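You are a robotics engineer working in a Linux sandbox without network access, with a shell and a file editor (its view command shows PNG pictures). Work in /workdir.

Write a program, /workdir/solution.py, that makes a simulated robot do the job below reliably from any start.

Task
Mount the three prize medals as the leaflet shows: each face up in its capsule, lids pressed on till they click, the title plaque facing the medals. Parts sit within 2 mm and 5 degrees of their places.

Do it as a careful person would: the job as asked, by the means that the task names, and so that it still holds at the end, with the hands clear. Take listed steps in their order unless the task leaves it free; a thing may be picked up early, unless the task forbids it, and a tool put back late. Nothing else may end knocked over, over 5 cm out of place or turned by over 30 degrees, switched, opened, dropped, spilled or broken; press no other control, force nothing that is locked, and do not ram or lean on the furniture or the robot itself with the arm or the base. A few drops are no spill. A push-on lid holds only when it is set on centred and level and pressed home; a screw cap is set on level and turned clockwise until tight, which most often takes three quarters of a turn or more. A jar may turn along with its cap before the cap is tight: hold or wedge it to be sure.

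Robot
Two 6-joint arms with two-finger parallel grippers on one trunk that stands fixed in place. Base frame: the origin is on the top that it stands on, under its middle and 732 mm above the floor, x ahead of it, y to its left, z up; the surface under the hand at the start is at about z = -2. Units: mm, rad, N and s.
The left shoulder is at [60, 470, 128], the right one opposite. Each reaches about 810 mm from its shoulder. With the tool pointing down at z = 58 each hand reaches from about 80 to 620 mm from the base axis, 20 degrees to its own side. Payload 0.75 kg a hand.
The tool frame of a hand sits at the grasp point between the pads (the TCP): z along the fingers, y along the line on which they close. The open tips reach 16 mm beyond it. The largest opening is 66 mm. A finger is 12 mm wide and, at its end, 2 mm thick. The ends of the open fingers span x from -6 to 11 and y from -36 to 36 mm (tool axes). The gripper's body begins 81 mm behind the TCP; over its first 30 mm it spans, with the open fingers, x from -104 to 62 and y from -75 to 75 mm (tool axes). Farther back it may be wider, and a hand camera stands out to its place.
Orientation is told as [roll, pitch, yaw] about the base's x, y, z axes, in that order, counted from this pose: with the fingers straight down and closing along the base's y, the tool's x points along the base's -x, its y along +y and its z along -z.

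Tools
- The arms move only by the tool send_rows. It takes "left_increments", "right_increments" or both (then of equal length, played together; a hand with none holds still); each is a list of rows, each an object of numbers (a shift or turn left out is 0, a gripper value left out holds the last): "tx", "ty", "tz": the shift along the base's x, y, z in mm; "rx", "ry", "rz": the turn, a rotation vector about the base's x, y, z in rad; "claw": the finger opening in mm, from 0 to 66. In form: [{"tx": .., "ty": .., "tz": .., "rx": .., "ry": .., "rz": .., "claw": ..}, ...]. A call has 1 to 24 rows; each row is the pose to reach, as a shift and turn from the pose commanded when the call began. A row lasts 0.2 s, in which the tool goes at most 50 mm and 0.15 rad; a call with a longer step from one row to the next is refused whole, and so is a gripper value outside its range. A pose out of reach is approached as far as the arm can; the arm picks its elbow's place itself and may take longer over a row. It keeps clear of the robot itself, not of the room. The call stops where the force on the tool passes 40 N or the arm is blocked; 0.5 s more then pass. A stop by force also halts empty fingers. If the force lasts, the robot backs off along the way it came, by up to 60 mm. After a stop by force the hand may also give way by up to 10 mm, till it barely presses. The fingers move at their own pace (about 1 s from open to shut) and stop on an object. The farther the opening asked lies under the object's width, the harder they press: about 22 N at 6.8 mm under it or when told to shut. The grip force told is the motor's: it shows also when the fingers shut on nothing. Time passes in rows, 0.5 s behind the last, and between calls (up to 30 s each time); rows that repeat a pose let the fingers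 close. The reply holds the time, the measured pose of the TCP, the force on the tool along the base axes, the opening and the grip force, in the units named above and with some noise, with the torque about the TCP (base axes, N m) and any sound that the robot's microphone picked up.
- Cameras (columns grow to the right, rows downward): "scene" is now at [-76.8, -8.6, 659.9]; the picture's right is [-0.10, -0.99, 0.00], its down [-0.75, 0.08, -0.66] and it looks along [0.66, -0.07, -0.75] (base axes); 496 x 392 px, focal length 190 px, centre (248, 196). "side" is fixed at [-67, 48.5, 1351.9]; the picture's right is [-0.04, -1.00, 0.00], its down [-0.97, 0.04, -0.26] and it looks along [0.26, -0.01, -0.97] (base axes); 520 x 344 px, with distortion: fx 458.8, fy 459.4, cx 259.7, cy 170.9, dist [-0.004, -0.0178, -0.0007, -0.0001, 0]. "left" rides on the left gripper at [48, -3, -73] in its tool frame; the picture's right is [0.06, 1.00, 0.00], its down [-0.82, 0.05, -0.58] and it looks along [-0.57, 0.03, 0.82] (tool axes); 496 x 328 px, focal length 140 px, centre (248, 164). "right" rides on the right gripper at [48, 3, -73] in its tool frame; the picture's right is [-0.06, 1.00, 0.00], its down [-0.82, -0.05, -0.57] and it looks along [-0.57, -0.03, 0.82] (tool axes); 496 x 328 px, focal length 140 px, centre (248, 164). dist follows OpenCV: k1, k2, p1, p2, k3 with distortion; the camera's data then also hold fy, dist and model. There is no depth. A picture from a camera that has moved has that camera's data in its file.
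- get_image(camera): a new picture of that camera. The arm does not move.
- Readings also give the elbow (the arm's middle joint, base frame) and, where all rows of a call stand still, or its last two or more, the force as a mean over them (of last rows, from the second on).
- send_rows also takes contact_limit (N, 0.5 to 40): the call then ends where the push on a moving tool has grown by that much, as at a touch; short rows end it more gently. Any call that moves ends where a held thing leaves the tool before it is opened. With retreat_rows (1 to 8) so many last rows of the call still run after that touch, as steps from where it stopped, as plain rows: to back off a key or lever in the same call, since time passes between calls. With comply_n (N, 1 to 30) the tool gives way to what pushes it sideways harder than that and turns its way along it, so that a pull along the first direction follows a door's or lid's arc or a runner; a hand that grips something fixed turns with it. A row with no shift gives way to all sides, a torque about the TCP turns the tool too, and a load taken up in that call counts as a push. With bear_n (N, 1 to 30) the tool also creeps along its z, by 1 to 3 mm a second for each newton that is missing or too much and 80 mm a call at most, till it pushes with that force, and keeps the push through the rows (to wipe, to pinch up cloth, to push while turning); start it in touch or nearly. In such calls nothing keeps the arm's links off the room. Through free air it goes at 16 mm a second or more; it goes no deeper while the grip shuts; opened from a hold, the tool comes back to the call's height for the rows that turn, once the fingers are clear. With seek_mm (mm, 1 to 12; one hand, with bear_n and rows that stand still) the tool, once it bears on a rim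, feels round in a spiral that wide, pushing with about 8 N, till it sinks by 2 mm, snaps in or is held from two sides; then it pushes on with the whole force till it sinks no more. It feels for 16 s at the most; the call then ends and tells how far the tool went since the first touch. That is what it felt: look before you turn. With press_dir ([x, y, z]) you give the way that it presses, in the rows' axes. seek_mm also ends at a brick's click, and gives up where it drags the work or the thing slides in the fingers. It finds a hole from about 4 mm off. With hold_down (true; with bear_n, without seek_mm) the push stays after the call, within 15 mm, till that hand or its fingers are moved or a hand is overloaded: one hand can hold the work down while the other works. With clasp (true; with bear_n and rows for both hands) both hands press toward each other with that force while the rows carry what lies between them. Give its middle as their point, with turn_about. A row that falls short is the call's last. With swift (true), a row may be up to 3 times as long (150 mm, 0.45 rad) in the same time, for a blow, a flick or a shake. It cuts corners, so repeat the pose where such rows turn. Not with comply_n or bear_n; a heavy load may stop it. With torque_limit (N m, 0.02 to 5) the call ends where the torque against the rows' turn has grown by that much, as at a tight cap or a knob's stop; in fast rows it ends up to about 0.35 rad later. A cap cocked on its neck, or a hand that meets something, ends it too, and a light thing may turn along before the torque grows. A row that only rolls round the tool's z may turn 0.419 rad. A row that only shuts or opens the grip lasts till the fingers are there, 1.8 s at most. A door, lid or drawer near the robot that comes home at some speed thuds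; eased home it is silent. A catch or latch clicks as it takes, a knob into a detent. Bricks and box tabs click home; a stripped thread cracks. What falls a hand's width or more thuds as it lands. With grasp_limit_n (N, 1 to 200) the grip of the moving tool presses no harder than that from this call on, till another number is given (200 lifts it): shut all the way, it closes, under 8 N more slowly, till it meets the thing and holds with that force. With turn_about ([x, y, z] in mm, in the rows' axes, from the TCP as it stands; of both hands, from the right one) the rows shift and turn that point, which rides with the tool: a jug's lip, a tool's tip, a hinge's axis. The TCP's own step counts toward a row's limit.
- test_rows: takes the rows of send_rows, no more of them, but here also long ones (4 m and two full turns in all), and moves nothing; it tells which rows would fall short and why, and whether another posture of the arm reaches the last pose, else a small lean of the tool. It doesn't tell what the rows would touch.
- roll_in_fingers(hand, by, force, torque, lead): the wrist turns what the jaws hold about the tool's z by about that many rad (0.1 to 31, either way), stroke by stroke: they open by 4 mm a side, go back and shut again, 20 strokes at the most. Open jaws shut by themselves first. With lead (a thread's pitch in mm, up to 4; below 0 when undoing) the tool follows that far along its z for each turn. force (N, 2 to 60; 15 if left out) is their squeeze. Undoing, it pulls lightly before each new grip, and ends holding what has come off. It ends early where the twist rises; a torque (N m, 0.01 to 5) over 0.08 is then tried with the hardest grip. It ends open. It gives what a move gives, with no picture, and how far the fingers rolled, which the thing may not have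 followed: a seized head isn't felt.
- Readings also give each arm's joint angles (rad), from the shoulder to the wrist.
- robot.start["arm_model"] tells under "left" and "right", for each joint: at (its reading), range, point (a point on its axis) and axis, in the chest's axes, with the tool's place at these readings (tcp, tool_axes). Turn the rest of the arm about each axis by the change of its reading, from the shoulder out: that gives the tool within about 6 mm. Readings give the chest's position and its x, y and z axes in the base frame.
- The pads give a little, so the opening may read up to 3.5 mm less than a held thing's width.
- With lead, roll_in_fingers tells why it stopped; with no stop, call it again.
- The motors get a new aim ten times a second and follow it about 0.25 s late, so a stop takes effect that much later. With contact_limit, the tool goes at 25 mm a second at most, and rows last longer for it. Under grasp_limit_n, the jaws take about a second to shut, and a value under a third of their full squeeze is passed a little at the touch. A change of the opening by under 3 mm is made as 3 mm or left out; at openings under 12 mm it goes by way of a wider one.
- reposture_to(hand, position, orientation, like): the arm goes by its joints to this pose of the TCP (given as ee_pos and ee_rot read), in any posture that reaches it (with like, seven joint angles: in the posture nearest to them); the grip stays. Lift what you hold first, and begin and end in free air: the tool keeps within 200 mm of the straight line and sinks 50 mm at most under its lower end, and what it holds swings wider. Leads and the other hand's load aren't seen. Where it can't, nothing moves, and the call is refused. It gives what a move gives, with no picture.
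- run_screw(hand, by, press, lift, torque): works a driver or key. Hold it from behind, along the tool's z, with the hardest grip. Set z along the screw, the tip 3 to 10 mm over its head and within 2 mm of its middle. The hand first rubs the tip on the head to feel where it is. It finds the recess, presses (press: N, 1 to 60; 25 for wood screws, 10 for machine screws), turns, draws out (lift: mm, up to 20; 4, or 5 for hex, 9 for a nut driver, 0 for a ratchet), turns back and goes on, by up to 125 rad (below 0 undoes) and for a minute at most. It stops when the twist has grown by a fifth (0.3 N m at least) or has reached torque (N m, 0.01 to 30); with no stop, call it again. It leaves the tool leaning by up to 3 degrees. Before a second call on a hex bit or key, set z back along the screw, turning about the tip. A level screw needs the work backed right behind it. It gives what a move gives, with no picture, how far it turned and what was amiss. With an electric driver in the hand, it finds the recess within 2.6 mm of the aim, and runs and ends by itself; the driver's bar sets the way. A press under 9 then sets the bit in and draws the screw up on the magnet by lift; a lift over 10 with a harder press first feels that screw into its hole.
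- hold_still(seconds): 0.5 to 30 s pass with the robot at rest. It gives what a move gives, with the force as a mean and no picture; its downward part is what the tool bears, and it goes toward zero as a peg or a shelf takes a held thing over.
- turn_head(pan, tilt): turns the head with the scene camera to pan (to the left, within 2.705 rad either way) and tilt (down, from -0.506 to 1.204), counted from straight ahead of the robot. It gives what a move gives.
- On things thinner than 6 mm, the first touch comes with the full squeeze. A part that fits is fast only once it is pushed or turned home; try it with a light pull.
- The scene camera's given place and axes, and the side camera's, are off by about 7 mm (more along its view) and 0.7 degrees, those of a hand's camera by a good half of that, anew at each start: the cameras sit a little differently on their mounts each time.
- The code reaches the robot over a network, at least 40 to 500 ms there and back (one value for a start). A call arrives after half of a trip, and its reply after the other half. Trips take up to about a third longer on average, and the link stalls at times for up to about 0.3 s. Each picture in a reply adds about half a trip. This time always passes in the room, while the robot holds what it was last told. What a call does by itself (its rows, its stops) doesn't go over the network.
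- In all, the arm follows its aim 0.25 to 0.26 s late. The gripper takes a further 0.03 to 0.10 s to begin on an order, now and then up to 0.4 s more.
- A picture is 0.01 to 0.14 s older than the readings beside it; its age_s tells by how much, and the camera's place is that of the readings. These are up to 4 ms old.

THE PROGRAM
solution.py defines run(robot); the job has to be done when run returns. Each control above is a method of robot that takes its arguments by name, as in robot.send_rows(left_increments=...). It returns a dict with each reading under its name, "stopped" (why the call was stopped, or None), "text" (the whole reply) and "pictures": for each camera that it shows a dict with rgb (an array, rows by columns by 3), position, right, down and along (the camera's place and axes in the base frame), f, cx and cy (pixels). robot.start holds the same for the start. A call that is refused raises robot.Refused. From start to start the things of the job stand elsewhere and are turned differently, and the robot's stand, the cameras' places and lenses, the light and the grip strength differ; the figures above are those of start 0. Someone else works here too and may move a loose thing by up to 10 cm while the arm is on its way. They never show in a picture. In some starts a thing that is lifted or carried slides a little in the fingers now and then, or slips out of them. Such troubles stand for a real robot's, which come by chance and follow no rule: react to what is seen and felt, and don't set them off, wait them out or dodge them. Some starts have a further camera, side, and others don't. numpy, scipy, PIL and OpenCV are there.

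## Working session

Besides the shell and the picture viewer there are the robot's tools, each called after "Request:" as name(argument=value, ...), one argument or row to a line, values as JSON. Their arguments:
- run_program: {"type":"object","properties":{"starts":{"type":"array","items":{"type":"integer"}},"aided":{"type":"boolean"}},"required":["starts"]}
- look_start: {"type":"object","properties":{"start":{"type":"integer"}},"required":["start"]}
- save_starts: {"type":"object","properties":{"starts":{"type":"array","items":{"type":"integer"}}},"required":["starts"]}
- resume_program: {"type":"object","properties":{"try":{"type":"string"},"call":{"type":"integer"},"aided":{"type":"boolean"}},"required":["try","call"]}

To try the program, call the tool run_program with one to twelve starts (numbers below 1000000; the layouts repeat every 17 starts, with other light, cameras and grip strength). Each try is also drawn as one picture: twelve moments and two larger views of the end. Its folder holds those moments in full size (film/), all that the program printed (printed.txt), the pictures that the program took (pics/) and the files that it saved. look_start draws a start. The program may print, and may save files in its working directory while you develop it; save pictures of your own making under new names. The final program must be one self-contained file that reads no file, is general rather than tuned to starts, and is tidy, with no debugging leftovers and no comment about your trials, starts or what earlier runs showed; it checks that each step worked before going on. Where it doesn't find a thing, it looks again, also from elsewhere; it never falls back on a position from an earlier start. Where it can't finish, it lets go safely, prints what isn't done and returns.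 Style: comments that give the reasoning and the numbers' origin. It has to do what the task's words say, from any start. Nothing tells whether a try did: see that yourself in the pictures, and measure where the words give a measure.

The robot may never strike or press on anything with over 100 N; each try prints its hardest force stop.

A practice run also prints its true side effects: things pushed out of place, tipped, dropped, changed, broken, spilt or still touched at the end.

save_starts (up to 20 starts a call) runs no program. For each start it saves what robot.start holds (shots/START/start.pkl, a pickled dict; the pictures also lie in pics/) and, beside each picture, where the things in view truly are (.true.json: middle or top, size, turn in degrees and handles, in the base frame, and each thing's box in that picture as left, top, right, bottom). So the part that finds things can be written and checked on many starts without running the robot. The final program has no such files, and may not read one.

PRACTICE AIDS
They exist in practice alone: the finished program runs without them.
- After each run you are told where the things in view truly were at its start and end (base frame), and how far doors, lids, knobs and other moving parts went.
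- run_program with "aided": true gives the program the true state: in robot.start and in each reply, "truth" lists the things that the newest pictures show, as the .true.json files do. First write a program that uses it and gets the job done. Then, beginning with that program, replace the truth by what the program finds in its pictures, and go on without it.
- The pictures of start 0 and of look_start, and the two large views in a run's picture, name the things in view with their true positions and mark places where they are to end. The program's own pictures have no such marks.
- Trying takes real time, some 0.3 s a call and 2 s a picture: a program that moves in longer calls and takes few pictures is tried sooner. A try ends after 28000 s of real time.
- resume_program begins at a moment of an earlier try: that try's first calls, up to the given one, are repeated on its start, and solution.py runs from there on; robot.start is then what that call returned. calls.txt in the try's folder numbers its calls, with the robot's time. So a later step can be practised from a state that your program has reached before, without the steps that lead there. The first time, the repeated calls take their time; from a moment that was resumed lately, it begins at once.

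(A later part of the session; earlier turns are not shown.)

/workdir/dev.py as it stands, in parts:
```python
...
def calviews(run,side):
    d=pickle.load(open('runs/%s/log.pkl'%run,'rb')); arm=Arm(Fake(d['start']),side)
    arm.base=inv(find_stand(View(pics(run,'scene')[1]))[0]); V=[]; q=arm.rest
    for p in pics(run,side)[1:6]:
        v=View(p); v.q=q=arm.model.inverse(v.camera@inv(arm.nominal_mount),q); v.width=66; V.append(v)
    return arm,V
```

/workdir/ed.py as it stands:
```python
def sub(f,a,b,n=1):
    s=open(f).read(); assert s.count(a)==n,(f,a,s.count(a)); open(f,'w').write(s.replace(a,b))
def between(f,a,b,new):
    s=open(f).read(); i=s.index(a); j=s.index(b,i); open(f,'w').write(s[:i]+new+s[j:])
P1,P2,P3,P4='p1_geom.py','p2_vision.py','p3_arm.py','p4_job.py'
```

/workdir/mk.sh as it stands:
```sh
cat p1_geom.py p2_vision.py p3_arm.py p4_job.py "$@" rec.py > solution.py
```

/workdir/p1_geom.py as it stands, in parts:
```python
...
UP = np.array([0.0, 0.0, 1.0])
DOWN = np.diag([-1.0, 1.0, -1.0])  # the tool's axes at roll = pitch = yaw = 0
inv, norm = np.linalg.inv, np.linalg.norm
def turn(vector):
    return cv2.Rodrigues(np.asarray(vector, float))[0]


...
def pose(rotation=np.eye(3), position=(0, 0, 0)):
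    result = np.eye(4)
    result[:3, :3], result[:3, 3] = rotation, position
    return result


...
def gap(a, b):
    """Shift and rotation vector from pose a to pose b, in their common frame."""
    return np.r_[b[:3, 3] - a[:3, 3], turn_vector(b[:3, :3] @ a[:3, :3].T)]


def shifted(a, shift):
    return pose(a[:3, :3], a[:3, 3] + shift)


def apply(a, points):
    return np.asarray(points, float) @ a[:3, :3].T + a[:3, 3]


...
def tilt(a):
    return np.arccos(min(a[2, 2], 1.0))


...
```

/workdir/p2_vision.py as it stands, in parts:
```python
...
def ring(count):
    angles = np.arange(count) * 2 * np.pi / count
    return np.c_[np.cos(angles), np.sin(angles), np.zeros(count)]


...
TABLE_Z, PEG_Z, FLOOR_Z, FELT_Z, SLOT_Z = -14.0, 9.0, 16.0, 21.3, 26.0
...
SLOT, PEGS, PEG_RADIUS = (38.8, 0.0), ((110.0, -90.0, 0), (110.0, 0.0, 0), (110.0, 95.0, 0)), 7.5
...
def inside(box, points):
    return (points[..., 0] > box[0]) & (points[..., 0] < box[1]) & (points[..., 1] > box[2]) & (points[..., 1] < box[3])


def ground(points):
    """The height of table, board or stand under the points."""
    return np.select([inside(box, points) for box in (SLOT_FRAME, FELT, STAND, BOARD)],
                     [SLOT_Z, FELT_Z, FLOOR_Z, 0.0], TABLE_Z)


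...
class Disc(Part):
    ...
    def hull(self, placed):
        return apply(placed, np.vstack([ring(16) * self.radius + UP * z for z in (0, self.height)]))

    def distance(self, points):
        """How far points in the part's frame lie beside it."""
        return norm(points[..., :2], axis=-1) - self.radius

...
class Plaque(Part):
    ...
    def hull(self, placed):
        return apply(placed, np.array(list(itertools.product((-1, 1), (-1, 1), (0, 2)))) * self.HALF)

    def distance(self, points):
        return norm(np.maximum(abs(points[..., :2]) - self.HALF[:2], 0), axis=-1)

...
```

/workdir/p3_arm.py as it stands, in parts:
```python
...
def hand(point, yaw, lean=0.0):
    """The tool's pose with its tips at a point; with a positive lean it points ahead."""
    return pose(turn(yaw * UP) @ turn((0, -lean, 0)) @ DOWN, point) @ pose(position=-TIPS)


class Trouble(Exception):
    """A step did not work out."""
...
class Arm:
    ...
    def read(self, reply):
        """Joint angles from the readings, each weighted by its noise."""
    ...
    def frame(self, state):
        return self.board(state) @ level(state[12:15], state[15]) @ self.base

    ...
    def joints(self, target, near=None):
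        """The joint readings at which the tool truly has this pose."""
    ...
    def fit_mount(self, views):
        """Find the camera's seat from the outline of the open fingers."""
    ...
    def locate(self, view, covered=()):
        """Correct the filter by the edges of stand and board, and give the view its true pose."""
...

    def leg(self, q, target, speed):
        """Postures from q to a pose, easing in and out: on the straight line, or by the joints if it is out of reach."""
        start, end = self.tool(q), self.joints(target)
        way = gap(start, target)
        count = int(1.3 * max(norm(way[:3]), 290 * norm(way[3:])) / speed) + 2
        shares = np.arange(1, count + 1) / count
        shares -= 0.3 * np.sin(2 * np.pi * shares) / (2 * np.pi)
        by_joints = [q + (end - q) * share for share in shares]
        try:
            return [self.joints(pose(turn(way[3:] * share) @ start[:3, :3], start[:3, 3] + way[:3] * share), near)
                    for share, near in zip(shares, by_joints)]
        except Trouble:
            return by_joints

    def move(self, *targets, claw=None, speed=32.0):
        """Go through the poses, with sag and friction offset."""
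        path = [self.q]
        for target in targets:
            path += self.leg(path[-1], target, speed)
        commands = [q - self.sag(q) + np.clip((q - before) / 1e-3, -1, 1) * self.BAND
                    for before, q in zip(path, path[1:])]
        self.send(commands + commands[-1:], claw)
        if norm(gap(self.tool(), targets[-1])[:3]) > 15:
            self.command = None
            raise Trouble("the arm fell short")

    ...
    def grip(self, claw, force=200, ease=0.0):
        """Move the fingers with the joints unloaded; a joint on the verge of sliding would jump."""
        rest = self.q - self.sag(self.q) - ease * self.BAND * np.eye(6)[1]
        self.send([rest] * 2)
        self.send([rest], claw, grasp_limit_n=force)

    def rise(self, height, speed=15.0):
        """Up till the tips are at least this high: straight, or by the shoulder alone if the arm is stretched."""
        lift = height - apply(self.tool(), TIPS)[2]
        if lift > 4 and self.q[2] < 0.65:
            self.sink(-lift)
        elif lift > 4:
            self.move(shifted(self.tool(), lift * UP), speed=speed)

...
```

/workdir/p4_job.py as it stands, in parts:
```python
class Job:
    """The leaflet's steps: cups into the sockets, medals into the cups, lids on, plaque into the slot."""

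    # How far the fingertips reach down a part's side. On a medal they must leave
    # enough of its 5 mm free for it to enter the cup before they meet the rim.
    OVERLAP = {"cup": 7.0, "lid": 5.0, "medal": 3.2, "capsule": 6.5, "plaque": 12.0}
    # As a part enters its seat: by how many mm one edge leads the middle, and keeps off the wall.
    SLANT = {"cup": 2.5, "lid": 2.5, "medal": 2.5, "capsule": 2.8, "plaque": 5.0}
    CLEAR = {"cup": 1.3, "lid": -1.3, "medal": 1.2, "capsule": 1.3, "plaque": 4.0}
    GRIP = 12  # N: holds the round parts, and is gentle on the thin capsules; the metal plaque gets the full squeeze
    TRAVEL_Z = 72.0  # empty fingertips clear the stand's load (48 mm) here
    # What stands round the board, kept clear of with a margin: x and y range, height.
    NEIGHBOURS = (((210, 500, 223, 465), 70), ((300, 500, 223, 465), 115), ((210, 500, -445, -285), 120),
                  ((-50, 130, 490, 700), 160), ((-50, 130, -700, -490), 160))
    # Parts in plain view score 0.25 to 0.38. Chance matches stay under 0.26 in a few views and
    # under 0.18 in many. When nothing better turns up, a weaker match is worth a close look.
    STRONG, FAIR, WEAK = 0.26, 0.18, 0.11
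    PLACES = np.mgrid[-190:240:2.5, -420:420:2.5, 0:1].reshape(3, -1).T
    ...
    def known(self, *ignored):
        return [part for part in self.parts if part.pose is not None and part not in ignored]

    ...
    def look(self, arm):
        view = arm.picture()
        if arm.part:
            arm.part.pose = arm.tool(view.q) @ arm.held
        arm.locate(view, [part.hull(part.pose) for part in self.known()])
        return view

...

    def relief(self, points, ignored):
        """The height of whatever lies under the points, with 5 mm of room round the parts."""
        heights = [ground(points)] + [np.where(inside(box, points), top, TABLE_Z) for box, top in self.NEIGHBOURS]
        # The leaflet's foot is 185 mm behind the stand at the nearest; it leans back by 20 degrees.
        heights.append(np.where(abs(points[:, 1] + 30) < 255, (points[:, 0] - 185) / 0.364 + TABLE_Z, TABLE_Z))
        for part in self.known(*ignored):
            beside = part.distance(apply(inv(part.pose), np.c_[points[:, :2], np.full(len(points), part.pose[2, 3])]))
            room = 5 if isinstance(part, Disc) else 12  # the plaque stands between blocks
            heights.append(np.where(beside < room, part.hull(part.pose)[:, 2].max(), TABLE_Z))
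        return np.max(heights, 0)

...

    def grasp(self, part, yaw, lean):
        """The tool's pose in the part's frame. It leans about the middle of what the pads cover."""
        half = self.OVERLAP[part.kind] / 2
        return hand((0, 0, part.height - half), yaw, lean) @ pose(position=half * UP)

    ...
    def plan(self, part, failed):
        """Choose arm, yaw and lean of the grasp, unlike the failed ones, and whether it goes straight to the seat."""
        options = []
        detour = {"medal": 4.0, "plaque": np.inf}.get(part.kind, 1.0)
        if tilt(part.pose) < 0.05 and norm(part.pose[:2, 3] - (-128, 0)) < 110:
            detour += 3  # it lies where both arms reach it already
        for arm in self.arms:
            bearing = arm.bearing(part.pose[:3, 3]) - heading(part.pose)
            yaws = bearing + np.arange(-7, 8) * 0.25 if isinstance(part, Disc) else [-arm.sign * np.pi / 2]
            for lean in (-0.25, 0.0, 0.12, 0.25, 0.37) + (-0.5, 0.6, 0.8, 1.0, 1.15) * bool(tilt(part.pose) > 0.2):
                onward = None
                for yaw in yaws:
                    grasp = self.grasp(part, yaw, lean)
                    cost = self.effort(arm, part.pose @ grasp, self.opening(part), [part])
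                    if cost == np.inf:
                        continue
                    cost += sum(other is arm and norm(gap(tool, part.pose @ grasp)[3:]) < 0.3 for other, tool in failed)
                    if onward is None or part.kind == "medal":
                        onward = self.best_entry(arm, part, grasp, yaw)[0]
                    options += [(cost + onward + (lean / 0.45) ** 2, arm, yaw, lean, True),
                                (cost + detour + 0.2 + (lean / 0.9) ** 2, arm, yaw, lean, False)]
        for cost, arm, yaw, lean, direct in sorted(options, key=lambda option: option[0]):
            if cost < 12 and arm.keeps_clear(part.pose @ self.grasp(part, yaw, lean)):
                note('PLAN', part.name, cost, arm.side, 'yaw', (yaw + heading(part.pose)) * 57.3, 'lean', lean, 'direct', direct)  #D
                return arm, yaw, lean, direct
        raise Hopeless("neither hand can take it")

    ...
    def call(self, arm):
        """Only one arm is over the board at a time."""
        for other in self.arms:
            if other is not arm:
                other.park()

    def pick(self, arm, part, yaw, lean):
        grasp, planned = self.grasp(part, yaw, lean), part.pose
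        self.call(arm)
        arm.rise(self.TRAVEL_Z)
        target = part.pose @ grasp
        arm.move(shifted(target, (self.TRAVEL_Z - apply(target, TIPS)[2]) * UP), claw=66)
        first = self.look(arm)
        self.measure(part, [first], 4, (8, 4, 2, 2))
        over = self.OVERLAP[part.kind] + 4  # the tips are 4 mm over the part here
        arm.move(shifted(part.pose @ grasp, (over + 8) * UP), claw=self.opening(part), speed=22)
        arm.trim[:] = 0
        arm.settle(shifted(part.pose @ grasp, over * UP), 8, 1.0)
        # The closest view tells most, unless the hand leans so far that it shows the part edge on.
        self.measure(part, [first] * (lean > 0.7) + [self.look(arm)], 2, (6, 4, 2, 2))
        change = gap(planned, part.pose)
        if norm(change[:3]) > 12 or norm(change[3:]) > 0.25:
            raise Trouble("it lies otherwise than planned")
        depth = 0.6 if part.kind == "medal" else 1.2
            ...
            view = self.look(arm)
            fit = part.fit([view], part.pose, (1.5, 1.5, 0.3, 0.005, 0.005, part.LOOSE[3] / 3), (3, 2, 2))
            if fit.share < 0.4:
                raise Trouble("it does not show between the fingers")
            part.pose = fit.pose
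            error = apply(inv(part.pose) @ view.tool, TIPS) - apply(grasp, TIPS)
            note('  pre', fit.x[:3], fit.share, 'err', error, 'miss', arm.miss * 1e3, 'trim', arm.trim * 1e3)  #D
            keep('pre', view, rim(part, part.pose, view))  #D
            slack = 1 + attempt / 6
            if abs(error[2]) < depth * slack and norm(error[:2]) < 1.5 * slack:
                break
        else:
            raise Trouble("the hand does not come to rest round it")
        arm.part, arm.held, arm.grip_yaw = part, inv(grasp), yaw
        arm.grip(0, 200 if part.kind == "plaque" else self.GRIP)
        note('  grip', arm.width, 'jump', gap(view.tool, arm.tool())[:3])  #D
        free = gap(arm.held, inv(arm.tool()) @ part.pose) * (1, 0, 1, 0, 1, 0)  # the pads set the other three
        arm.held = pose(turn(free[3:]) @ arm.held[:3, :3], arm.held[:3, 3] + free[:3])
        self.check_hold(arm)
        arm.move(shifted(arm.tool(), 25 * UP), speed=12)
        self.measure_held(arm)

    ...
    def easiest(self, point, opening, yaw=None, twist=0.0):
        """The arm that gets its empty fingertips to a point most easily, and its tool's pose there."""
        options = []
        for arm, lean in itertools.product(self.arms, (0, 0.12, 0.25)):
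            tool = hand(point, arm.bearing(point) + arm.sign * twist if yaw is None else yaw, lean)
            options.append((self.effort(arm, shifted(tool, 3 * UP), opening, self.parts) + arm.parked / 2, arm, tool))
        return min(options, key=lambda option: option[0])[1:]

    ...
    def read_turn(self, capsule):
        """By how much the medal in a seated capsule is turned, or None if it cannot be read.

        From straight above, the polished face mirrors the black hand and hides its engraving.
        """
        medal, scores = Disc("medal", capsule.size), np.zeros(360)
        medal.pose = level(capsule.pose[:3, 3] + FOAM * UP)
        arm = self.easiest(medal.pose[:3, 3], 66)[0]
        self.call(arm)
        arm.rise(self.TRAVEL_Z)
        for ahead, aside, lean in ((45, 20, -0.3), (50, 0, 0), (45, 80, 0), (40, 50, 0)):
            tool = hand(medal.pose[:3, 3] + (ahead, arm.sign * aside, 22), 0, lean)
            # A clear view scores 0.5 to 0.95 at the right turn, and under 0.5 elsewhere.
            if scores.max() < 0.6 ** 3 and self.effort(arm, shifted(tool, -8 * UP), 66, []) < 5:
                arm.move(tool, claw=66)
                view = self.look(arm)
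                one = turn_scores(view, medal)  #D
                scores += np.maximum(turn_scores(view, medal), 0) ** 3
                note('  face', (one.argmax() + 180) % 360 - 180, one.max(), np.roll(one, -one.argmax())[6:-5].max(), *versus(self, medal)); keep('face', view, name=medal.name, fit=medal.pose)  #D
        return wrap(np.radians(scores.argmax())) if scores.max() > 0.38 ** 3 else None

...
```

```bash
cd /workdir && cat > e.py <<'EOF'
from ed import *
between(P3,'    def leg(self','    def move(self','''    def leg(self, q, target, speed):
        """Postures from q to a pose, easing in and out: on the straight line, or by the joints where it fails."""
        start, path = self.tool(q), [q]
        way = gap(start, target)
        count = int(1.3 * max(norm(way[:3]), 290 * norm(way[3:])) / speed) + 2
        shares = np.arange(1, count + 1) / count
        shares -= 0.3 * np.sin(2 * np.pi * shares) / (2 * np.pi)
        try:
            for step in shares[:, None] * way:
                path.append(self.joints(pose(turn(step[3:]) @ start[:3, :3], start[:3, 3] + step[:3]), path[-1]))
            return path[1:]
        except Trouble:
            return list(q + shares[:, None] * (self.joints(target) - q))

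''')
between(P4,'    def relief(self','    def grasp(self','''    def relief(self, points, ignored, room=5):
        """The height of whatever lies under the points, with some room round the parts."""
        heights = [ground(points)] + [np.where(inside(box, points), top, TABLE_Z) for box, top in self.NEIGHBOURS]
        heights += [np.where(norm((points - peg)[:, :2], axis=1) < PEG_RADIUS, PEG_Z, TABLE_Z) for peg in PEGS]
        # The leaflet's foot is 185 mm behind the stand at the nearest; it leans back by 20 degrees.
        heights.append(np.where(abs(points[:, 1] + 30) < 255, (points[:, 0] - 185) / 0.364 + TABLE_Z, TABLE_Z))
        for part in self.known(*ignored):
            beside = part.distance(apply(inv(part.pose), np.c_[points[:, :2], np.full(len(points), part.pose[2, 3])]))
            beside -= part.height * np.sin(tilt(part.pose)) + 7 * (part.kind == "plaque" and not part.seated)  # its rack
            heights.append(np.where(beside < room, part.hull(part.pose)[:, 2].max(), TABLE_Z))
        return np.max(heights, 0)

    def effort(self, arm, tool, opening, ignored):
        """How awkward a pose of the hand is; 1 is as bad as one more handing over."""
        try:
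            q = arm.joints(tool)
        except Trouble:
            return np.inf
        fingers = [(x, side * (opening / 2 + y), z) for side in (1, -1) for x, y, z in
                   ((-1.5, 0, 15.5), (8, 0, 15.5), (-1.5, 2.3, 15.5), (8, 2.3, 15.5), (3, 4, 11), (-4, 6.5, 5),
                    (10, 6.5, 5), (-11, 2, -10), (14, 14, -10), (-15, 25, -40), (15, 25, -40),
                    (-20, 42, -60), (0, 42, -60), (20, 42, -60))]
        body = [(x, side * y, -75) for side in (1, -1) for x, y in
                ((-110, 28), (-70, 28), (68, 22), (28, 80), (0, 80), (-28, 80))]
        points = apply(tool, fingers + body)
        # The hand comes down some millimetres off its aim, so near misses count too, the nearer the more.
        scatter, weights = np.vstack([(0, 0, 0), ring(8) * 2, ring(8) * 4.5]), np.repeat((2, 0.4, 0.2), (1, 8, 8))
        heights = self.relief((points + scatter[:, None]).reshape(-1, 3), ignored, 0).reshape(len(scatter), -1)
        clashes = np.maximum((heights + 0.8 - points[:, 2]).max(1), 0)
        mast = max(45 - norm((points - arm.frame(arm.state)[:3, 3])[:, :2], axis=1).min(), 0)  # on the base's origin
        stretch = max(1.3 - q[2], 0) / 0.45  # with the elbow straighter than 0.85 rad the tool rests millimetres off
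        return (np.minimum(clashes, 1) @ weights + clashes[0] / 2 + mast / 5 + stretch ** 2
                + (tilt(tool @ pose(DOWN)) / 0.6) ** 2 + (q[5] / 2.5) ** 2)

    def opening(self, arm, part, grasp):
        """The effort of a grasp and the fingers' opening for it: wide where there is room."""
        return min((self.effort(arm, part.pose @ grasp, opening, [part]) + extra, opening)
                   for opening, extra in ((np.clip(part.width + 14, 30, 66), 0), (part.width + 7, 0.6)))

''')
sub(P4,'cost = self.effort(arm, part.pose @ grasp, self.opening(part), [part])','cost = self.opening(arm, part, grasp)[0]')
sub(P4,'claw=self.opening(part), speed=22)','claw=self.opening(arm, part, grasp)[1], speed=22)')
sub(P4,'''            slack = 1 + attempt / 6
''','''            if error[2] > 1 and arm.force[2] > 6.5:  # friction alone reads up to 4 N after a descent
                raise Trouble("a finger lands on something")
            slack = 1 + attempt / 6
''')
between(P4,'        arm = self.easiest(medal.pose[:3, 3], 66)[0]','                one = turn_scores','''        spots = [(45, 20, -0.3), (50, 0, 0), (45, 80, 0), (40, 50, 0)]
        tools = {arm: [hand(medal.pose[:3, 3] + (x, arm.sign * y, 22), 0, lean) for x, y, lean in spots]
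                 for arm in self.arms}
        arm = min(self.arms, key=lambda arm: self.effort(arm, tools[arm][1], 66, self.parts) + arm.parked / 2)
        self.call(arm)
        arm.rise(self.TRAVEL_Z)
        for tool in tools[arm]:
            # A clear view scores 0.5 to 0.95 at the right turn, and under 0.5 elsewhere.
            if scores.max() < 0.6 ** 3 and self.effort(arm, shifted(tool, -8 * UP), 66, []) < 2.8:
                arm.move(tool, claw=66)
                view = self.look(arm)
''')
EOF
python3 e.py; ./mk.sh; python3 t.py; cat > t5.py <<'EOF'
exec(open('dev.py').read())
import time
for r in sorted(glob.glob('runs/02[01]*')):
  for s in ('left','right'):
    try: arm,V=calviews(r[5:],s)
    except Exception as e: continue
    note=lambda *a:0; arm.fit_mount(V); t0=time.time()
    for v in V+V[:1]: arm.locate(v)
    print(r[5:],s,'%.1fs'%(time.time()-t0),arm.state[:6]*57.3,arm.state[12:15],['%.2f'%(sum(a for a,b in v.info)/sum(b for a,b in v.info)) for v in V])
EOF
python3 t5.py
```

```text
0 lc:L-48/0(0.0) sc:L-37/0(0.0) mc:L-28/7(0.3) lm:R71/0(0.1) sm:L-49/7(0.8) mm:L-57/7(0.4) ll:R65/0(0.3) sl:R47/7(0.9) ml:R134/0(0.7) tp:L-90/0(0.3) 15s
1 lc:L-44/7(0.3) sc:L-107/0(0.6) mc:L-89/-29>(1.6) mc:R82/0(0.0) lm:R62/0(0.0) sm:R69/0(0.1) mm:R60/14(1.1) ll:R-24/0(0.4) sl:R43/0(0.0) ml:R138/7(0.7) tp:L-90/7(1.1) 20s
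2 lc:L-32/0(0.0) sc:L-46/0(0.0) mc:L-11/57>(3.6) mc:R86/0(0.0) lm:R70/0(0.0) sm:L-53/7(0.5) mm:L-60/7(0.3) ll:R-22/0(0.6) sl:R44/7(0.7) ml:R133/0(0.7) tp:L-90/0(0.3) 18s
3 lc:L-48/0(0.0) sc:L-19/66>(4.1) sc:L-86/0(0.0) mc:L-32/7(0.3) lm:R62/0(0.1) sm:L-60/0(0.3) mm:L-68/7(0.3) ll:R31/0(0.3) sl:R64/7(0.8) ml:R-41/0(0.6) tp:L-90/0(0.2) 19s
4 lc:L-49/0(0.0) sc:L25/14(2.1) mc:L-36/7(0.6) lm:R65/0(0.0) sm:L-55/7(0.9) mm:L-63/7(0.6) ll:R39/0(0.0) sl:R54/7(0.5) ml:R127/0(0.4) tp:L-90/0(0.3) 14s
5 lc:L-61/14(1.0) sc:L-58/0(0.1) mc:L-37/0>(1.2) mc:R75/0(0.0) lm:R55/0(0.0) sm:R62/0(0.1) mm:R54/14(1.0) ll:R28/0(0.0) sl:R21/0(0.0) ml:R45/0(0.0) tp:L-90/14(2.2) 15s
6 lc:L-27/0(0.0) sc:L-43/0(0.0) mc:L-33/7(0.5) lm:R68/0(0.1) sm:L-49/14(1.1) mm:L-57/7(0.5) ll:R52/0(0.0) sl:R42/14(0.9) ml:R69/0(0.0) tp:L-90/0(0.4) 14s
7 lc:L-54/0(0.0) sc:L-37/0(0.0) mc:R100/0(0.4) lm:R64/7(0.5) sm:L-56/0(0.1) mm:L-63/0(0.1) ll:R37/7(0.4) sl:R53/0>(1.2) sl:L-83/0(0.0) ml:R33/0(0.0) tp:L-90/0(0.2) 14s
8 lc:L-26/0(0.2) sc:L-33/0(0.0) mc:L-17/-14>(1.4) mc:R85/0(0.0) lm:R67/0(0.0) sm:R73/7(0.4) mm:L-58/14(1.2) ll:R16/0(0.2) sl:R40/7(0.3) ml:R60/0(0.0) tp:L-90/7(0.9) 17s
9 lc:L-65/7(0.6) sc:L-67/0(0.0) mc:L-52/0>(1.2) mc:R81/0(0.0) lm:R59/0(0.0) sm:R67/0(0.1) mm:R58/7(0.5) ll:R-23/0(0.3) sl:R50/0(0.0) ml:R21/0(0.0) tp:L-90/14(1.2) 15s
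10 lc:L-58/0(0.0) sc:L-26/0(0.0) mc:L28/0(0.4) lm:L-58/7(0.8) sm:L-53/0(0.1) mm:L-60/0(0.1) ll:R52/7(0.6) sl:R48/0>(1.2) sl:L-81/0(0.0) ml:R141/7(0.8) tp:L-90/0(0.2) 15s
11 lc:L-43/0(0.0) sc:L-38/0(0.0) mc:L-23/7(0.4) lm:R71/0(0.0) sm:R76/7(0.8) mm:L-58/7(0.5) ll:R103/0(0.3) sl:R45/7(0.6) ml:R68/0(0.0) tp:L-90/0(0.3) 14s
12 lc:L35/7(0.8) sc:L-54/0(0.0) mc:L-44/0>(1.2) mc:R73/0(0.0) lm:R67/0(0.0) sm:R73/0(0.1) mm:R64/7(1.0) ll:R64/0(0.0) sl:R37/0(0.0) ml:R59/0(0.0) tp:L-90/7(0.9) 15s
13 lc:L-40/0(0.0) sc:L-27/0(0.0) mc:L-25/0(0.0) lm:R72/7(0.3) sm:L-52/0(0.2) mm:L-59/0(0.1) ll:R57/7(0.2) sl:R58/0>(1.2) sl:L-78/0(0.0) ml:R69/0(0.0) tp:L-90/0(0.3) 13s
14 lc:L-54/7(0.3) sc:L-115/0(0.7) mc:L-29/0>(1.2) mc:R119/0(0.1) lm:R70/0(0.0) sm:R76/0(0.1) mm:R66/7(1.0) ll:R77/0(0.0) sl:R52/0(0.0) ml:R42/0(0.0) tp:L-90/7(0.8) 15s
15 lc:L-54/7(0.3) sc:L57/7(1.5) mc:L-42/0>(1.2) mc:R117/0(0.1) lm:R68/0(0.0) sm:R74/0(0.1) mm:R65/7(1.0) ll:R75/0(0.1) sl:R45/0(0.0) ml:R42/0(0.0) tp:L-90/7(0.9) 16s
16 lc:L-58/0(0.0) sc:L-167/7(1.3) mc:L-31/0(0.1) lm:R61/7(0.5) sm:L-59/0(0.1) mm:L-67/0(0.1) ll:R46/7(0.3) sl:R35/0>(1.2) sl:L-87/0(0.0) ml:R47/0(0.0) tp:L-90/0(0.2) 15s
020_start1 left 0.2s [-0.14 -0.63  0.01  0.02  1.09 -1.59] [2.18 0.12 0.22] ['0.91', '0.93', '0.90', '0.85', '1.00']
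020_start1 right 0.4s [-0.43 -0.2   0.21  4.89  0.33 -1.3 ] [11.36 -2.39  5.67] ['0.96', '0.91', '0.96', '0.82', '1.00']
020_start15 left 0.2s [-0.03 -0.48 -0.16 -0.04  1.5  -0.41] [-3.44  2.78  1.17] ['0.96', '0.88', '0.89', '0.89', '0.88']
020_start15 right 0.4s [ 0.54 -0.33  0.25 -0.35 -1.63  1.85] [-10.1    6.43   4.83] ['0.96', '0.90', '0.95', '0.86', '0.98']
020_start16 left 0.2s [ 0.33  0.07 -0.37 -1.71  2.18  0.53] [ -1.52  -8.8  -10.71] ['0.96', '0.92', '0.88', '0.94', '0.92']
020_start16 right 0.4s [-0.1  -0.11  0.   -0.09  2.29  0.57] [-0.7  -3.17 -8.81] ['0.93', '0.96', '0.95', '0.85', '0.95']
020_start3 left 1.2s [-0.03 -0.01  0.8  -1.75  1.16  4.19] [10.78 -1.62 -8.65] ['0.96', '0.88', '0.89', '0.92', '0.81']
020_start3 right 0.2s [-0.08 -0.07 -0.23 -1.19  2.09 -1.97] [ 10.19   8.22 -14.  ] ['0.95', '0.89', '0.87', '0.87', '0.97']
020_start4 left 0.2s [-0.22 -0.36  0.11  1.11  1.2  -2.14] [7.38 0.07 6.42] ['0.96', '0.88', '0.87', '0.87', '0.88']
020_start4 right 0.2s [-0.09 -0.67 -0.42  1.03  0.12  3.61] [1.84 1.96 2.46] ['0.92', '0.83', '0.91', '0.75', '0.95']
020_start5 left 1.2s [-0.46  0.5  -0.19  0.69  0.85  1.8 ] [12.77 -6.65 -6.3 ] ['0.91', '0.88', '0.93', '0.90', '0.92']
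020_start5 right 0.2s [-0.66 -0.24  0.41  1.55  1.11 -1.41] [18.75 -5.92 -9.54] ['0.97', '0.97', '0.93', '0.87', '0.93']
021_start10 left 0.2s [-0.1  -0.37 -0.17  2.    1.    1.02] [ 0.22  7.8  -2.5 ] ['0.94', '0.89', '0.92', '0.85', '0.91']
021_start10 right 0.4s [ 0.14 -0.64 -0.16  1.39  0.62 -1.02] [ 0.12  5.24 -5.37] ['0.92', '0.97', '0.92', '0.90', '0.93']
021_start11 left 0.4s [-1.09 -0.27  0.62  4.56  0.26 -1.31] [ 11.93   0.25 -18.43] ['0.93', '0.89', '0.75', '0.81', '0.93']
021_start11 right 1.2s [ 0.73  0.08  0.93 -6.23 -0.84  1.05] [ -2.21   9.1  -18.79] ['0.96', '0.88', '0.96', '0.84', '1.00']
021_start6 left 0.3s [-0.35 -0.46 -0.2   2.49  1.53  1.15] [13.22  3.52 -5.32] ['0.94', '0.93', '0.95', '0.88', '0.86']
021_start6 right 0.2s [-0.7  -0.28  0.44  3.79  0.14 -2.1 ] [12.09 -2.28  0.41] ['0.98', '0.94', '0.91', '0.93', '1.00']
021_start7 left 0.4s [-0.58 -0.59 -0.41  3.83  2.43 -5.66] [21.66 -5.84  5.5 ] ['0.93', '0.92', '0.91', '0.85', '0.92']
021_start7 right 1.3s [-0.02  0.46 -0.06 -2.51 -1.11  1.59] [-0.75 -3.52 13.16] ['0.88', '0.96', '0.96', '0.71', '0.89']
021_start8 left 0.3s [-0.45 -0.34 -0.36  1.02  1.19  3.57] [12.28  0.07  1.54] ['0.96', '0.93', '0.92', '0.94', '0.93']
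021_start8 right 0.2s [ 0.    0.16 -0.53 -0.17  0.55  1.06] [6.75 2.64 6.35] ['0.94', '0.95', '0.92', '0.75', '1.00']
021_start9 left 1.1s [-0.37 -0.46  0.13  0.46  4.25  1.37] [ 8.97  3.57 -0.26] ['0.96', '0.93', '0.89', '0.85', '0.93']
021_start9 right 0.2s [-0.25 -0.15  0.62  1.79  2.29  1.09] [10.82  5.76  3.67] ['0.93', '0.99', '0.87', '0.89', '0.95']
```

```bash
cd /workdir && cat > e.py <<'EOF'
from ed import *
sub(P4,'arm.grip(0, 200 if part.kind == "plaque" else self.GRIP)','arm.grip(0, 200 if part.kind in ("medal", "plaque") else self.GRIP)')
sub(P4,"GRIP = 12  # N: holds the round parts, and is gentle on the thin capsules; the metal plaque gets the full squeeze","GRIP = 12  # N: gentle on the thin capsules; the metal parts get the full squeeze")
EOF
python3 e.py; ./mk.sh
```

```text
(no output)
```

Request:
run_program(
  starts=[6,16,11,12,13,14],
  aided=true,
)

```text
start 6: the program ran to its end; ended at 703 s after 388 calls; force stops 0; side effects: none; picture: runs/022_start6/film.png
truly, at the start (base frame, mm): small capsule cup middle [287.0, 221.0, 17.0], turned 75.0 degrees; bronze prize medal middle [398.0, -2.0, 20.0], turned -95.0 degrees; large capsule cup middle [362.0, 283.0, 17.0], turned 108.0 degrees; gold prize medal middle [389.0, -92.0, 20.0], turned -95.0 degrees; medium capsule cup middle [456.0, 297.0, 17.0], turned 98.0 degrees; silver prize medal middle [407.0, 92.0, 20.0], turned -95.0 degrees; title plaque middle [441.0, 209.0, 25.0], turned -95.0 degrees; small capsule lid middle [414.0, -204.0, 13.0], turned 114.0 degrees; large capsule lid middle [262.0, -341.0, -1.0], turned 96.0 degrees; medium capsule lid middle [216.0, -156.0, 13.0], turned 141.0 degrees; medal stand middle [288.0, 8.0, 22.0],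 turned -95.0 degrees; medal board middle [333.0, 4.0, 7.0], turned -95.0 degrees; medal leaflet middle [592.0, -28.0, 127.0], turned -99.0 degrees; library seal press lever middle [352.0, 580.0, 128.0], turned to -0.0 degrees (shut 0.0, open 26.0); postage printer print key middle [548.0, -383.0, 125.0], slid to -0.0 (shut 0.0, open 3.0); picture postcard middle [736.0, -100.0, 303.0], turned -95.0 degrees
truly, at the end (base frame, mm): small capsule cup middle [285.0, 85.0, 33.0], turned 63.0 degrees; bronze prize medal middle [285.0, 85.0, 39.0], turned -96.0 degrees; large capsule cup middle [278.0, 9.0, 33.0], turned 77.0 degrees; gold prize medal middle [278.0, 8.0, 39.0], turned -95.0 degrees; medium capsule cup middle [270.0, -69.0, 33.0], turned 65.0 degrees; silver prize medal middle [269.0, -69.0, 39.0], turned -96.0 degrees; title plaque middle [327.0, 5.0, 41.0], turned -95.0 degrees; small capsule lid middle [285.0, 85.0, 40.0], turned 147.0 degrees; large capsule lid middle [278.0, 9.0, 40.0], turned 121.0 degrees; medium capsule lid middle [270.0, -69.0, 40.0], turned 139.0 degrees; library seal press lever middle [352.0, 580.0, 128.0], turned to -0.0 degrees (shut 0.0, open 26.0); numbering press knob middle [263.0, -567.0, 70.0], turned to -0.0 degrees (shut 0.0, open 18.0); library seal press seal die middle [379.0, 577.0, 54.0], slid to -0.0 (shut 0.0, open 16.0); numbering press middle [267.0, -567.0, 38.0], turned -95.0 degrees; postage printer print key middle [548.0, -383.0, 125.0], slid to -0.0 (shut 0.0, open 3.0); library seal press middle [379.0, 577.0, 45.0], turned -95.0 degrees
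truly, parts that move: library seal press lever turns from 0 (shut) to 26 (open) degrees: -0 at the start, -0 to -0 on the way, -0 at the end; postage printer print key slides from 0 (shut) to 3 (open) mm: -0 at the start, -0 to -0 on the way, -0 at the end; library seal press seal die slides from 0 (shut) to 16 (open) mm: -0 at the start, -0 to -0 on the way, -0 at the end; numbering press knob turns from 0 (shut) to 18 (open) degrees: -0 at the start, -0 to -0 on the way, -0 at the end; sleeve heat sealer bar turns from 0 (shut) to 24 (open) degrees: -0 at the start, -0 to -0 on the way, -0 at the end; hole punch lever turns from 0 (shut) to 20 (open) degrees: -0 at the start, -0 to -0 on the way, -0 at the end; desk right top drawer slides from 0 (shut) to 360 (open) mm: 54.6 at the start, 54.6 to 54.6 on the way, 54.6 at the end
All three medals and the plaque are mounted.

start 16: the program ran to its end; ended at 688 s after 474 calls; force stops 0; side effects: none; picture: runs/022_start16/film.png
truly, at the start (base frame, mm): small capsule cup middle [146.0, 311.0, 14.0], turned -157.0 degrees; bronze prize medal middle [374.0, 68.0, 21.0], turned -83.0 degrees; large capsule cup middle [245.0, 244.0, 18.0], turned 100.0 degrees; gold prize medal middle [385.0, -21.0, 21.0], turned -83.0 degrees; medium capsule cup middle [295.0, 364.0, 18.0], turned -118.0 degrees; silver prize medal middle [363.0, 162.0, 21.0], turned -83.0 degrees; title plaque middle [372.0, 284.0, 26.0], turned -83.0 degrees; small capsule lid middle [390.0, -177.0, 14.0], turned 45.0 degrees; large capsule lid middle [243.0, -228.0, 14.0], turned 119.0 degrees; medium capsule lid middle [310.0, -124.0, 14.0], turned 99.0 degrees; numbering press knob middle [363.0, -512.0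, 71.0], turned to -0.0 degrees (shut 0.0, open 18.0); numbering press middle [367.0, -512.0, 39.0], turned -83.0 degrees; postage printer print key middle [603.0, -272.0, 126.0], slid to -0.0 (shut 0.0, open 3.0); postcard bundle middle [665.0, -491.0, 51.0], turned -102.0 degrees; postcard bundle middle [653.0, -483.0, 29.0], turned -76.0 degrees; library seal press lever middle [206.0, 627.0, 128.0], turned to -0.0 degrees (shut 0.0, open 26.0)
truly, at the end (base frame, mm): small capsule cup middle [246.0, 130.0, 34.0], turned 177.0 degrees; bronze prize medal middle [246.0, 130.0, 40.0], turned -82.0 degrees; large capsule cup middle [255.0, 54.0, 34.0], turned 86.0 degrees; gold prize medal middle [255.0, 54.0, 40.0], turned -85.0 degrees; medium capsule cup middle [265.0, -24.0, 34.0], turned -157.0 degrees; silver prize medal middle [264.0, -24.0, 40.0], turned -82.0 degrees; title plaque middle [304.0, 59.0, 42.0], turned -83.0 degrees; small capsule lid middle [246.0, 130.0, 41.0], turned 110.0 degrees; large capsule lid middle [255.0, 54.0, 41.0], turned 135.0 degrees; medium capsule lid middle [265.0, -24.0, 41.0], turned 113.0 degrees; numbering press knob middle [363.0, -512.0, 71.0], turned to -0.0 degrees (shut 0.0, open 18.0); library seal press lever middle [206.0, 627.0, 128.0], turned to -0.0 degrees (shut 0.0, open 26.0); numbering press middle [367.0, -512.0, 39.0], turned -83.0 degrees; library seal press seal die middle [232.0, 630.0, 55.0], slid to -0.0 (shut 0.0, open 16.0); sleeve heat sealer bar middle [541.0, 436.0, 92.0], turned to -0.0 degrees (shut 0.0, open 24.0); library seal press middle [232.0, 630.0, 46.0], turned -83.0 degrees
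truly, parts that move: numbering press knob turns from 0 (shut) to 18 (open) degrees: -0 at the start, -0 to -0 on the way, -0 at the end; postage printer print key slides from 0 (shut) to 3 (open) mm: -0 at the start, -0 to -0 on the way, -0 at the end; library seal press lever turns from 0 (shut) to 26 (open) degrees: -0 at the start, -0 to -0 on the way, -0 at the end; library seal press seal die slides from 0 (shut) to 16 (open) mm: -0 at the start, -0 to -0 on the way, -0 at the end; sleeve heat sealer bar turns from 0 (shut) to 24 (open) degrees: -0 at the start, -0 to -0 on the way, -0 at the end; desk right top drawer slides from 0 (shut) to 360 (open) mm: 0 at the start, 0 to 0 on the way, 0 at the end
All three medals and the plaque are mounted.

start 11: the program ran to its end; ended at 695 s after 441 calls; force stops 0; side effects: none; picture: runs/022_start11/film.png
truly, at the start (base frame, mm): small capsule cup middle [223.0, 310.0, 21.0], turned 29.0 degrees; bronze prize medal middle [376.0, -9.0, 24.0], turned -96.0 degrees; large capsule cup middle [269.0, 226.0, 21.0], turned -37.0 degrees; gold prize medal middle [367.0, -98.0, 24.0], turned -96.0 degrees; medium capsule cup middle [381.0, 292.0, 21.0], turned 25.0 degrees; silver prize medal middle [385.0, 86.0, 24.0], turned -96.0 degrees; title plaque middle [420.0, 203.0, 28.0], turned -96.0 degrees; small capsule lid middle [360.0, -231.0, 17.0], turned 71.0 degrees; large capsule lid middle [141.0, -258.0, 11.0], turned -126.0 degrees; medium capsule lid middle [224.0, -166.0, 17.0], turned -96.0 degrees; medal stand middle [266.0, 2.0, 25.0], turned -96.0 degrees; medal board middle [311.0, -2.0, 10.0], turned -96.0 degrees; library seal press lever middle [332.0, 574.0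, 131.0], turned to -0.0 degrees (shut 0.0, open 26.0); medal leaflet middle [550.0, -55.0, 131.0], turned -96.0 degrees; library seal press seal die middle [359.0, 571.0, 57.0], slid to -0.0 (shut 0.0, open 16.0); sleeve heat sealer bar middle [618.0, 314.0, 95.0], turned to -0.0 degrees (shut 0.0, open 24.0)
truly, at the end (base frame, mm): small capsule cup middle [263.0, 78.0, 37.0], turned 27.0 degrees; bronze prize medal middle [264.0, 78.0, 42.0], turned -94.0 degrees; large capsule cup middle [256.0, 3.0, 37.0], turned -56.0 degrees; gold prize medal middle [255.0, 3.0, 42.0], turned -95.0 degrees; medium capsule cup middle [248.0, -75.0, 37.0], turned -15.0 degrees; silver prize medal middle [249.0, -75.0, 42.0], turned -97.0 degrees; title plaque middle [305.0, -1.0, 44.0], turned -96.0 degrees; small capsule lid middle [263.0, 78.0, 43.0], turned 104.0 degrees; large capsule lid middle [256.0, 3.0, 43.0], turned -157.0 degrees; medium capsule lid middle [248.0, -75.0, 43.0], turned -92.0 degrees; library seal press lever middle [332.0, 574.0, 131.0], turned to -0.0 degrees (shut 0.0, open 26.0); numbering press knob middle [239.0, -573.0, 73.0], turned to -0.0 degrees (shut 0.0, open 18.0); library seal press seal die middle [359.0, 571.0, 57.0], slid to -0.0 (shut 0.0, open 16.0); postage printer print key middle [525.0, -390.0, 128.0], slid to -0.0 (shut 0.0, open 3.0); numbering press middle [243.0, -573.0, 41.0], turned -96.0 degrees; library seal press middle [359.0, 571.0, 48.0], turned -96.0 degrees
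truly, parts that move: library seal press lever turns from 0 (shut) to 26 (open) degrees: -0 at the start, -0 to -0 on the way, -0 at the end; library seal press seal die slides from 0 (shut) to 16 (open) mm: -0 at the start, -0 to -0 on the way, -0 at the end; sleeve heat sealer bar turns from 0 (shut) to 24 (open) degrees: -0 at the start, -0 to -0 on the way, -0 at the end; numbering press knob turns from 0 (shut) to 18 (open) degrees: -0 at the start, -0 to -0 on the way, -0 at the end; postage printer print key slides from 0 (shut) to 3 (open) mm: -0 at the start, -0 to -0 on the way, -0 at the end; desk right top drawer slides from 0 (shut) to 360 (open) mm: 0 at the start, 0 to 0 on the way, 0 at the end
All three medals and the plaque are mounted.

start 12: the program ran to its end; ended at 699 s after 464 calls; force stops 0; side effects: none; picture: runs/022_start12/film.png
truly, at the start (base frame, mm): small capsule cup middle [180.0, 273.0, 8.0], turned 28.0 degrees; bronze prize medal middle [352.0, -71.0, 25.0], turned -95.0 degrees; large capsule cup middle [315.0, 251.0, 19.0], turned -45.0 degrees; gold prize medal middle [345.0, -160.0, 25.0], turned -95.0 degrees; medium capsule cup middle [327.0, 161.0, 22.0], turned -59.0 degrees; silver prize medal middle [360.0, 24.0, 25.0], turned -95.0 degrees; title plaque middle [393.0, 142.0, 29.0], turned -95.0 degrees; small capsule lid middle [324.0, -307.0, 18.0], turned 79.0 degrees; large capsule lid middle [144.0, -329.0, 18.0], turned -40.0 degrees; medium capsule lid middle [239.0, -227.0, 18.0], turned 80.0 degrees; medal stand middle [243.0, -61.0, 26.0], turned -95.0 degrees; medal board middle [287.0, -65.0, 11.0], turned -95.0 degrees; library seal press lever middle [299.0, 511.0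, 132.0], turned to -0.0 degrees (shut 0.0, open 26.0); sleeve heat sealer bar middle [590.0, 256.0, 96.0], turned to -0.0 degrees (shut 0.0, open 24.0); medal leaflet middle [563.0, -157.0, 132.0], turned -95.0 degrees; library seal press seal die middle [326.0, 509.0, 58.0], slid to -0.0 (shut 0.0, open 16.0)
truly, at the end (base frame, mm): small capsule cup middle [239.0, 16.0, 38.0], turned 17.0 degrees; bronze prize medal middle [238.0, 15.0, 43.0], turned -95.0 degrees; large capsule cup middle [231.0, -60.0, 38.0], turned -163.0 degrees; gold prize medal middle [230.0, -60.0, 43.0], turned -94.0 degrees; medium capsule cup middle [226.0, -137.0, 38.0], turned -133.0 degrees; silver prize medal middle [226.0, -138.0, 43.0], turned -95.0 degrees; title plaque middle [281.0, -63.0, 45.0], turned -95.0 degrees; small capsule lid middle [239.0, 16.0, 44.0], turned 116.0 degrees; large capsule lid middle [231.0, -60.0, 44.0], turned -34.0 degrees; medium capsule lid middle [226.0, -137.0, 44.0], turned 86.0 degrees; library seal press lever middle [299.0, 511.0, 132.0], turned to -0.0 degrees (shut 0.0, open 26.0); library seal press seal die middle [326.0, 509.0, 58.0], slid to -0.0 (shut 0.0, open 16.0); library seal press middle [326.0, 509.0, 49.0], turned -95.0 degrees; postage printer print key middle [507.0, -450.0, 129.0], slid to -0.0 (shut 0.0, open 3.0); numbering press knob middle [224.0, -637.0, 74.0], turned to -0.0 degrees (shut 0.0, open 18.0); postage printer middle [520.0, -451.0, 62.0], turned -95.0 degrees
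truly, parts that move: library seal press lever turns from 0 (shut) to 26 (open) degrees: -0 at the start, -0 to -0 on the way, -0 at the end; sleeve heat sealer bar turns from 0 (shut) to 24 (open) degrees: -0 at the start, -0 to -0 on the way, -0 at the end; library seal press seal die slides from 0 (shut) to 16 (open) mm: -0 at the start, -0 to -0 on the way, -0 at the end; coin counting bank zero key slides from 0 (shut) to 3 (open) mm: -0 at the start, -0 to -0 on the way, -0 at the end; postage printer print key slides from 0 (shut) to 3 (open) mm: -0 at the start, -0 to -0 on the way, -0 at the end; numbering press knob turns from 0 (shut) to 18 (open) degrees: -0 at the start, -0 to -0 on the way, -0 at the end; hole punch lever turns from 0 (shut) to 20 (open) degrees: -0 at the start, -0 to -0 on the way, -0 at the end; desk right top drawer slides from 0 (shut) to 360 (open) mm: 0 at the start, 0 to 0 on the way, 0 at the end
All three medals and the plaque are mounted.

start 13: the program ran to its end; ended at 687 s after 457 calls; force stops 0; side effects: none; picture: runs/022_start13/film.png
truly, at the start (base frame, mm): small capsule cup middle [264.0, 352.0, 20.0], turned 69.0 degrees; bronze prize medal middle [360.0, 43.0, 23.0], turned -93.0 degrees; large capsule cup middle [295.0, 254.0, 20.0], turned 69.0 degrees; gold prize medal middle [356.0, -47.0, 23.0], turned -93.0 degrees; medium capsule cup middle [341.0, 323.0, 20.0], turned 4.0 degrees; silver prize medal middle [365.0, 138.0, 23.0], turned -93.0 degrees; title plaque middle [394.0, 257.0, 27.0], turned -93.0 degrees; small capsule lid middle [291.0, -136.0, 16.0], turned -139.0 degrees; large capsule lid middle [225.0, -246.0, 16.0], turned 147.0 degrees; medium capsule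 lid middle [217.0, -122.0, 16.0], turned -93.0 degrees; numbering press knob middle [251.0, -527.0, 72.0], turned to -0.0 degrees (shut 0.0, open 18.0); numbering press middle [255.0, -527.0, 40.0], turned -93.0 degrees; postage printer print key middle [528.0, -331.0, 127.0], slid to -0.0 (shut 0.0, open 3.0); library seal press lever middle [288.0, 622.0, 130.0], turned to -0.0 degrees (shut 0.0, open 26.0); postcard bundle middle [552.0, -557.0, 52.0], turned -112.0 degrees; postcard bundle middle [542.0, -547.0, 30.0], turned -86.0 degrees
truly, at the end (base frame, mm): small capsule cup middle [243.0, 125.0, 36.0], turned 38.0 degrees; bronze prize medal middle [243.0, 125.0, 41.0], turned -92.0 degrees; large capsule cup middle [240.0, 49.0, 36.0], turned 47.0 degrees; gold prize medal middle [240.0, 48.0, 41.0], turned -93.0 degrees; medium capsule cup middle [236.0, -29.0, 36.0], turned -35.0 degrees; silver prize medal middle [236.0, -30.0, 41.0], turned -92.0 degrees; title plaque middle [289.0, 46.0, 43.0], turned -93.0 degrees; small capsule lid middle [243.0, 125.0, 42.0], turned -64.0 degrees; large capsule lid middle [240.0, 49.0, 42.0], turned 165.0 degrees; medium capsule lid middle [236.0, -29.0, 42.0], turned -95.0 degrees; numbering press knob middle [251.0, -527.0, 72.0], turned to -0.0 degrees (shut 0.0, open 18.0); library seal press lever middle [288.0, 622.0, 130.0], turned to -0.0 degrees (shut 0.0, open 26.0); numbering press middle [255.0, -527.0, 40.0], turned -93.0 degrees; library seal press seal die middle [315.0, 621.0, 56.0], slid to -0.0 (shut 0.0, open 16.0); postage printer print key middle [528.0, -331.0, 127.0], slid to -0.0 (shut 0.0, open 3.0); library seal press middle [315.0, 621.0, 47.0], turned -93.0 degrees
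truly, parts that move: numbering press knob turns from 0 (shut) to 18 (open) degrees: -0 at the start, -0 to -0 on the way, -0 at the end; postage printer print key slides from 0 (shut) to 3 (open) mm: -0 at the start, -0 to -0 on the way, -0 at the end; library seal press lever turns from 0 (shut) to 26 (open) degrees: -0 at the start, -0 to -0 on the way, -0 at the end; library seal press seal die slides from 0 (shut) to 16 (open) mm: -0 at the start, -0 to -0 on the way, -0 at the end; sleeve heat sealer bar turns from 0 (shut) to 24 (open) degrees: -0 at the start, -0 to -0 on the way, -0 at the end; desk right top drawer slides from 0 (shut) to 360 (open) mm: 0 at the start, 0 to 0 on the way, 0 at the end
All three medals and the plaque are mounted.

start 14: the program ran to its end; ended at 754 s after 417 calls; force stops 0; side effects: none; picture: runs/022_start14/film.png
truly, at the start (base frame, mm): small capsule cup middle [174.0, 216.0, 14.0], turned 161.0 degrees; bronze prize medal middle [347.0, -70.0, 24.0], turned -97.0 degrees; large capsule cup middle [263.0, 111.0, 21.0], turned 1.0 degrees; gold prize medal middle [336.0, -159.0, 24.0], turned -97.0 degrees; medium capsule cup middle [389.0, 230.0, 21.0], turned -109.0 degrees; silver prize medal middle [358.0, 24.0, 24.0], turned -97.0 degrees; title plaque middle [394.0, 141.0, 28.0], turned -97.0 degrees; small capsule lid middle [289.0, -238.0, 17.0], turned 53.0 degrees; large capsule lid middle [139.0, -255.0, 17.0], turned 18.0 degrees; medium capsule lid middle [279.0, -318.0, 17.0], turned -127.0 degrees; medal stand middle [237.0, -57.0, 25.0], turned -97.0 degrees; medal board middle [282.0, -63.0, 10.0], turned -97.0 degrees; library seal press lever middle [313.0,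 513.0, 131.0], turned to -0.0 degrees (shut 0.0, open 26.0); medal leaflet middle [556.0, -102.0, 131.0], turned -94.0 degrees; library seal press seal die middle [340.0, 510.0, 57.0], slid to -0.0 (shut 0.0, open 16.0); sleeve heat sealer bar middle [595.0, 248.0, 94.0], turned to -0.0 degrees (shut 0.0, open 24.0)
truly, at the end (base frame, mm): small capsule cup middle [235.0, 20.0, 37.0], turned -158.0 degrees; bronze prize medal middle [235.0, 20.0, 42.0], turned -96.0 degrees; large capsule cup middle [227.0, -56.0, 37.0], turned -11.0 degrees; gold prize medal middle [226.0, -56.0, 42.0], turned -96.0 degrees; medium capsule cup middle [218.0, -133.0, 37.0], turned -174.0 degrees; silver prize medal middle [218.0, -134.0, 42.0], turned -98.0 degrees; title plaque middle [276.0, -61.0, 44.0], turned -97.0 degrees; small capsule lid middle [235.0, 20.0, 43.0], turned 79.0 degrees; large capsule lid middle [227.0, -56.0, 43.0], turned 15.0 degrees; medium capsule lid middle [218.0, -133.0, 43.0], turned -99.0 degrees; library seal press lever middle [313.0, 513.0, 131.0], turned to -0.0 degrees (shut 0.0, open 26.0); library seal press seal die middle [340.0, 510.0, 57.0], slid to -0.0 (shut 0.0, open 16.0); postage printer print key middle [489.0, -454.0, 128.0], slid to -0.0 (shut 0.0, open 3.0); library seal press middle [340.0, 510.0, 48.0], turned -97.0 degrees; numbering press knob middle [201.0, -632.0, 73.0], turned to -0.0 degrees (shut 0.0, open 18.0); postage printer middle [502.0, -456.0, 61.0], turned -97.0 degrees
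truly, parts that move: library seal press lever turns from 0 (shut) to 26 (open) degrees: -0 at the start, -0 to -0 on the way, -0 at the end; library seal press seal die slides from 0 (shut) to 16 (open) mm: -0 at the start, -0 to -0 on the way, -0 at the end; sleeve heat sealer bar turns from 0 (shut) to 24 (open) degrees: -0 at the start, -0 to -0 on the way, -0 at the end; postage printer print key slides from 0 (shut) to 3 (open) mm: -0 at the start, -0 to -0 on the way, -0 at the end; numbering press knob turns from 0 (shut) to 18 (open) degrees: -0 at the start, -0 to -0 on the way, -0 at the end; hole punch lever turns from 0 (shut) to 20 (open) degrees: -0 at the start, -0 to -0 on the way, -0 at the end; desk right top drawer slides from 0 (shut) to 360 (open) mm: 0 at the start, 0 to 0 on the way, 0 at the end
All three medals and the plaque are mounted.
```

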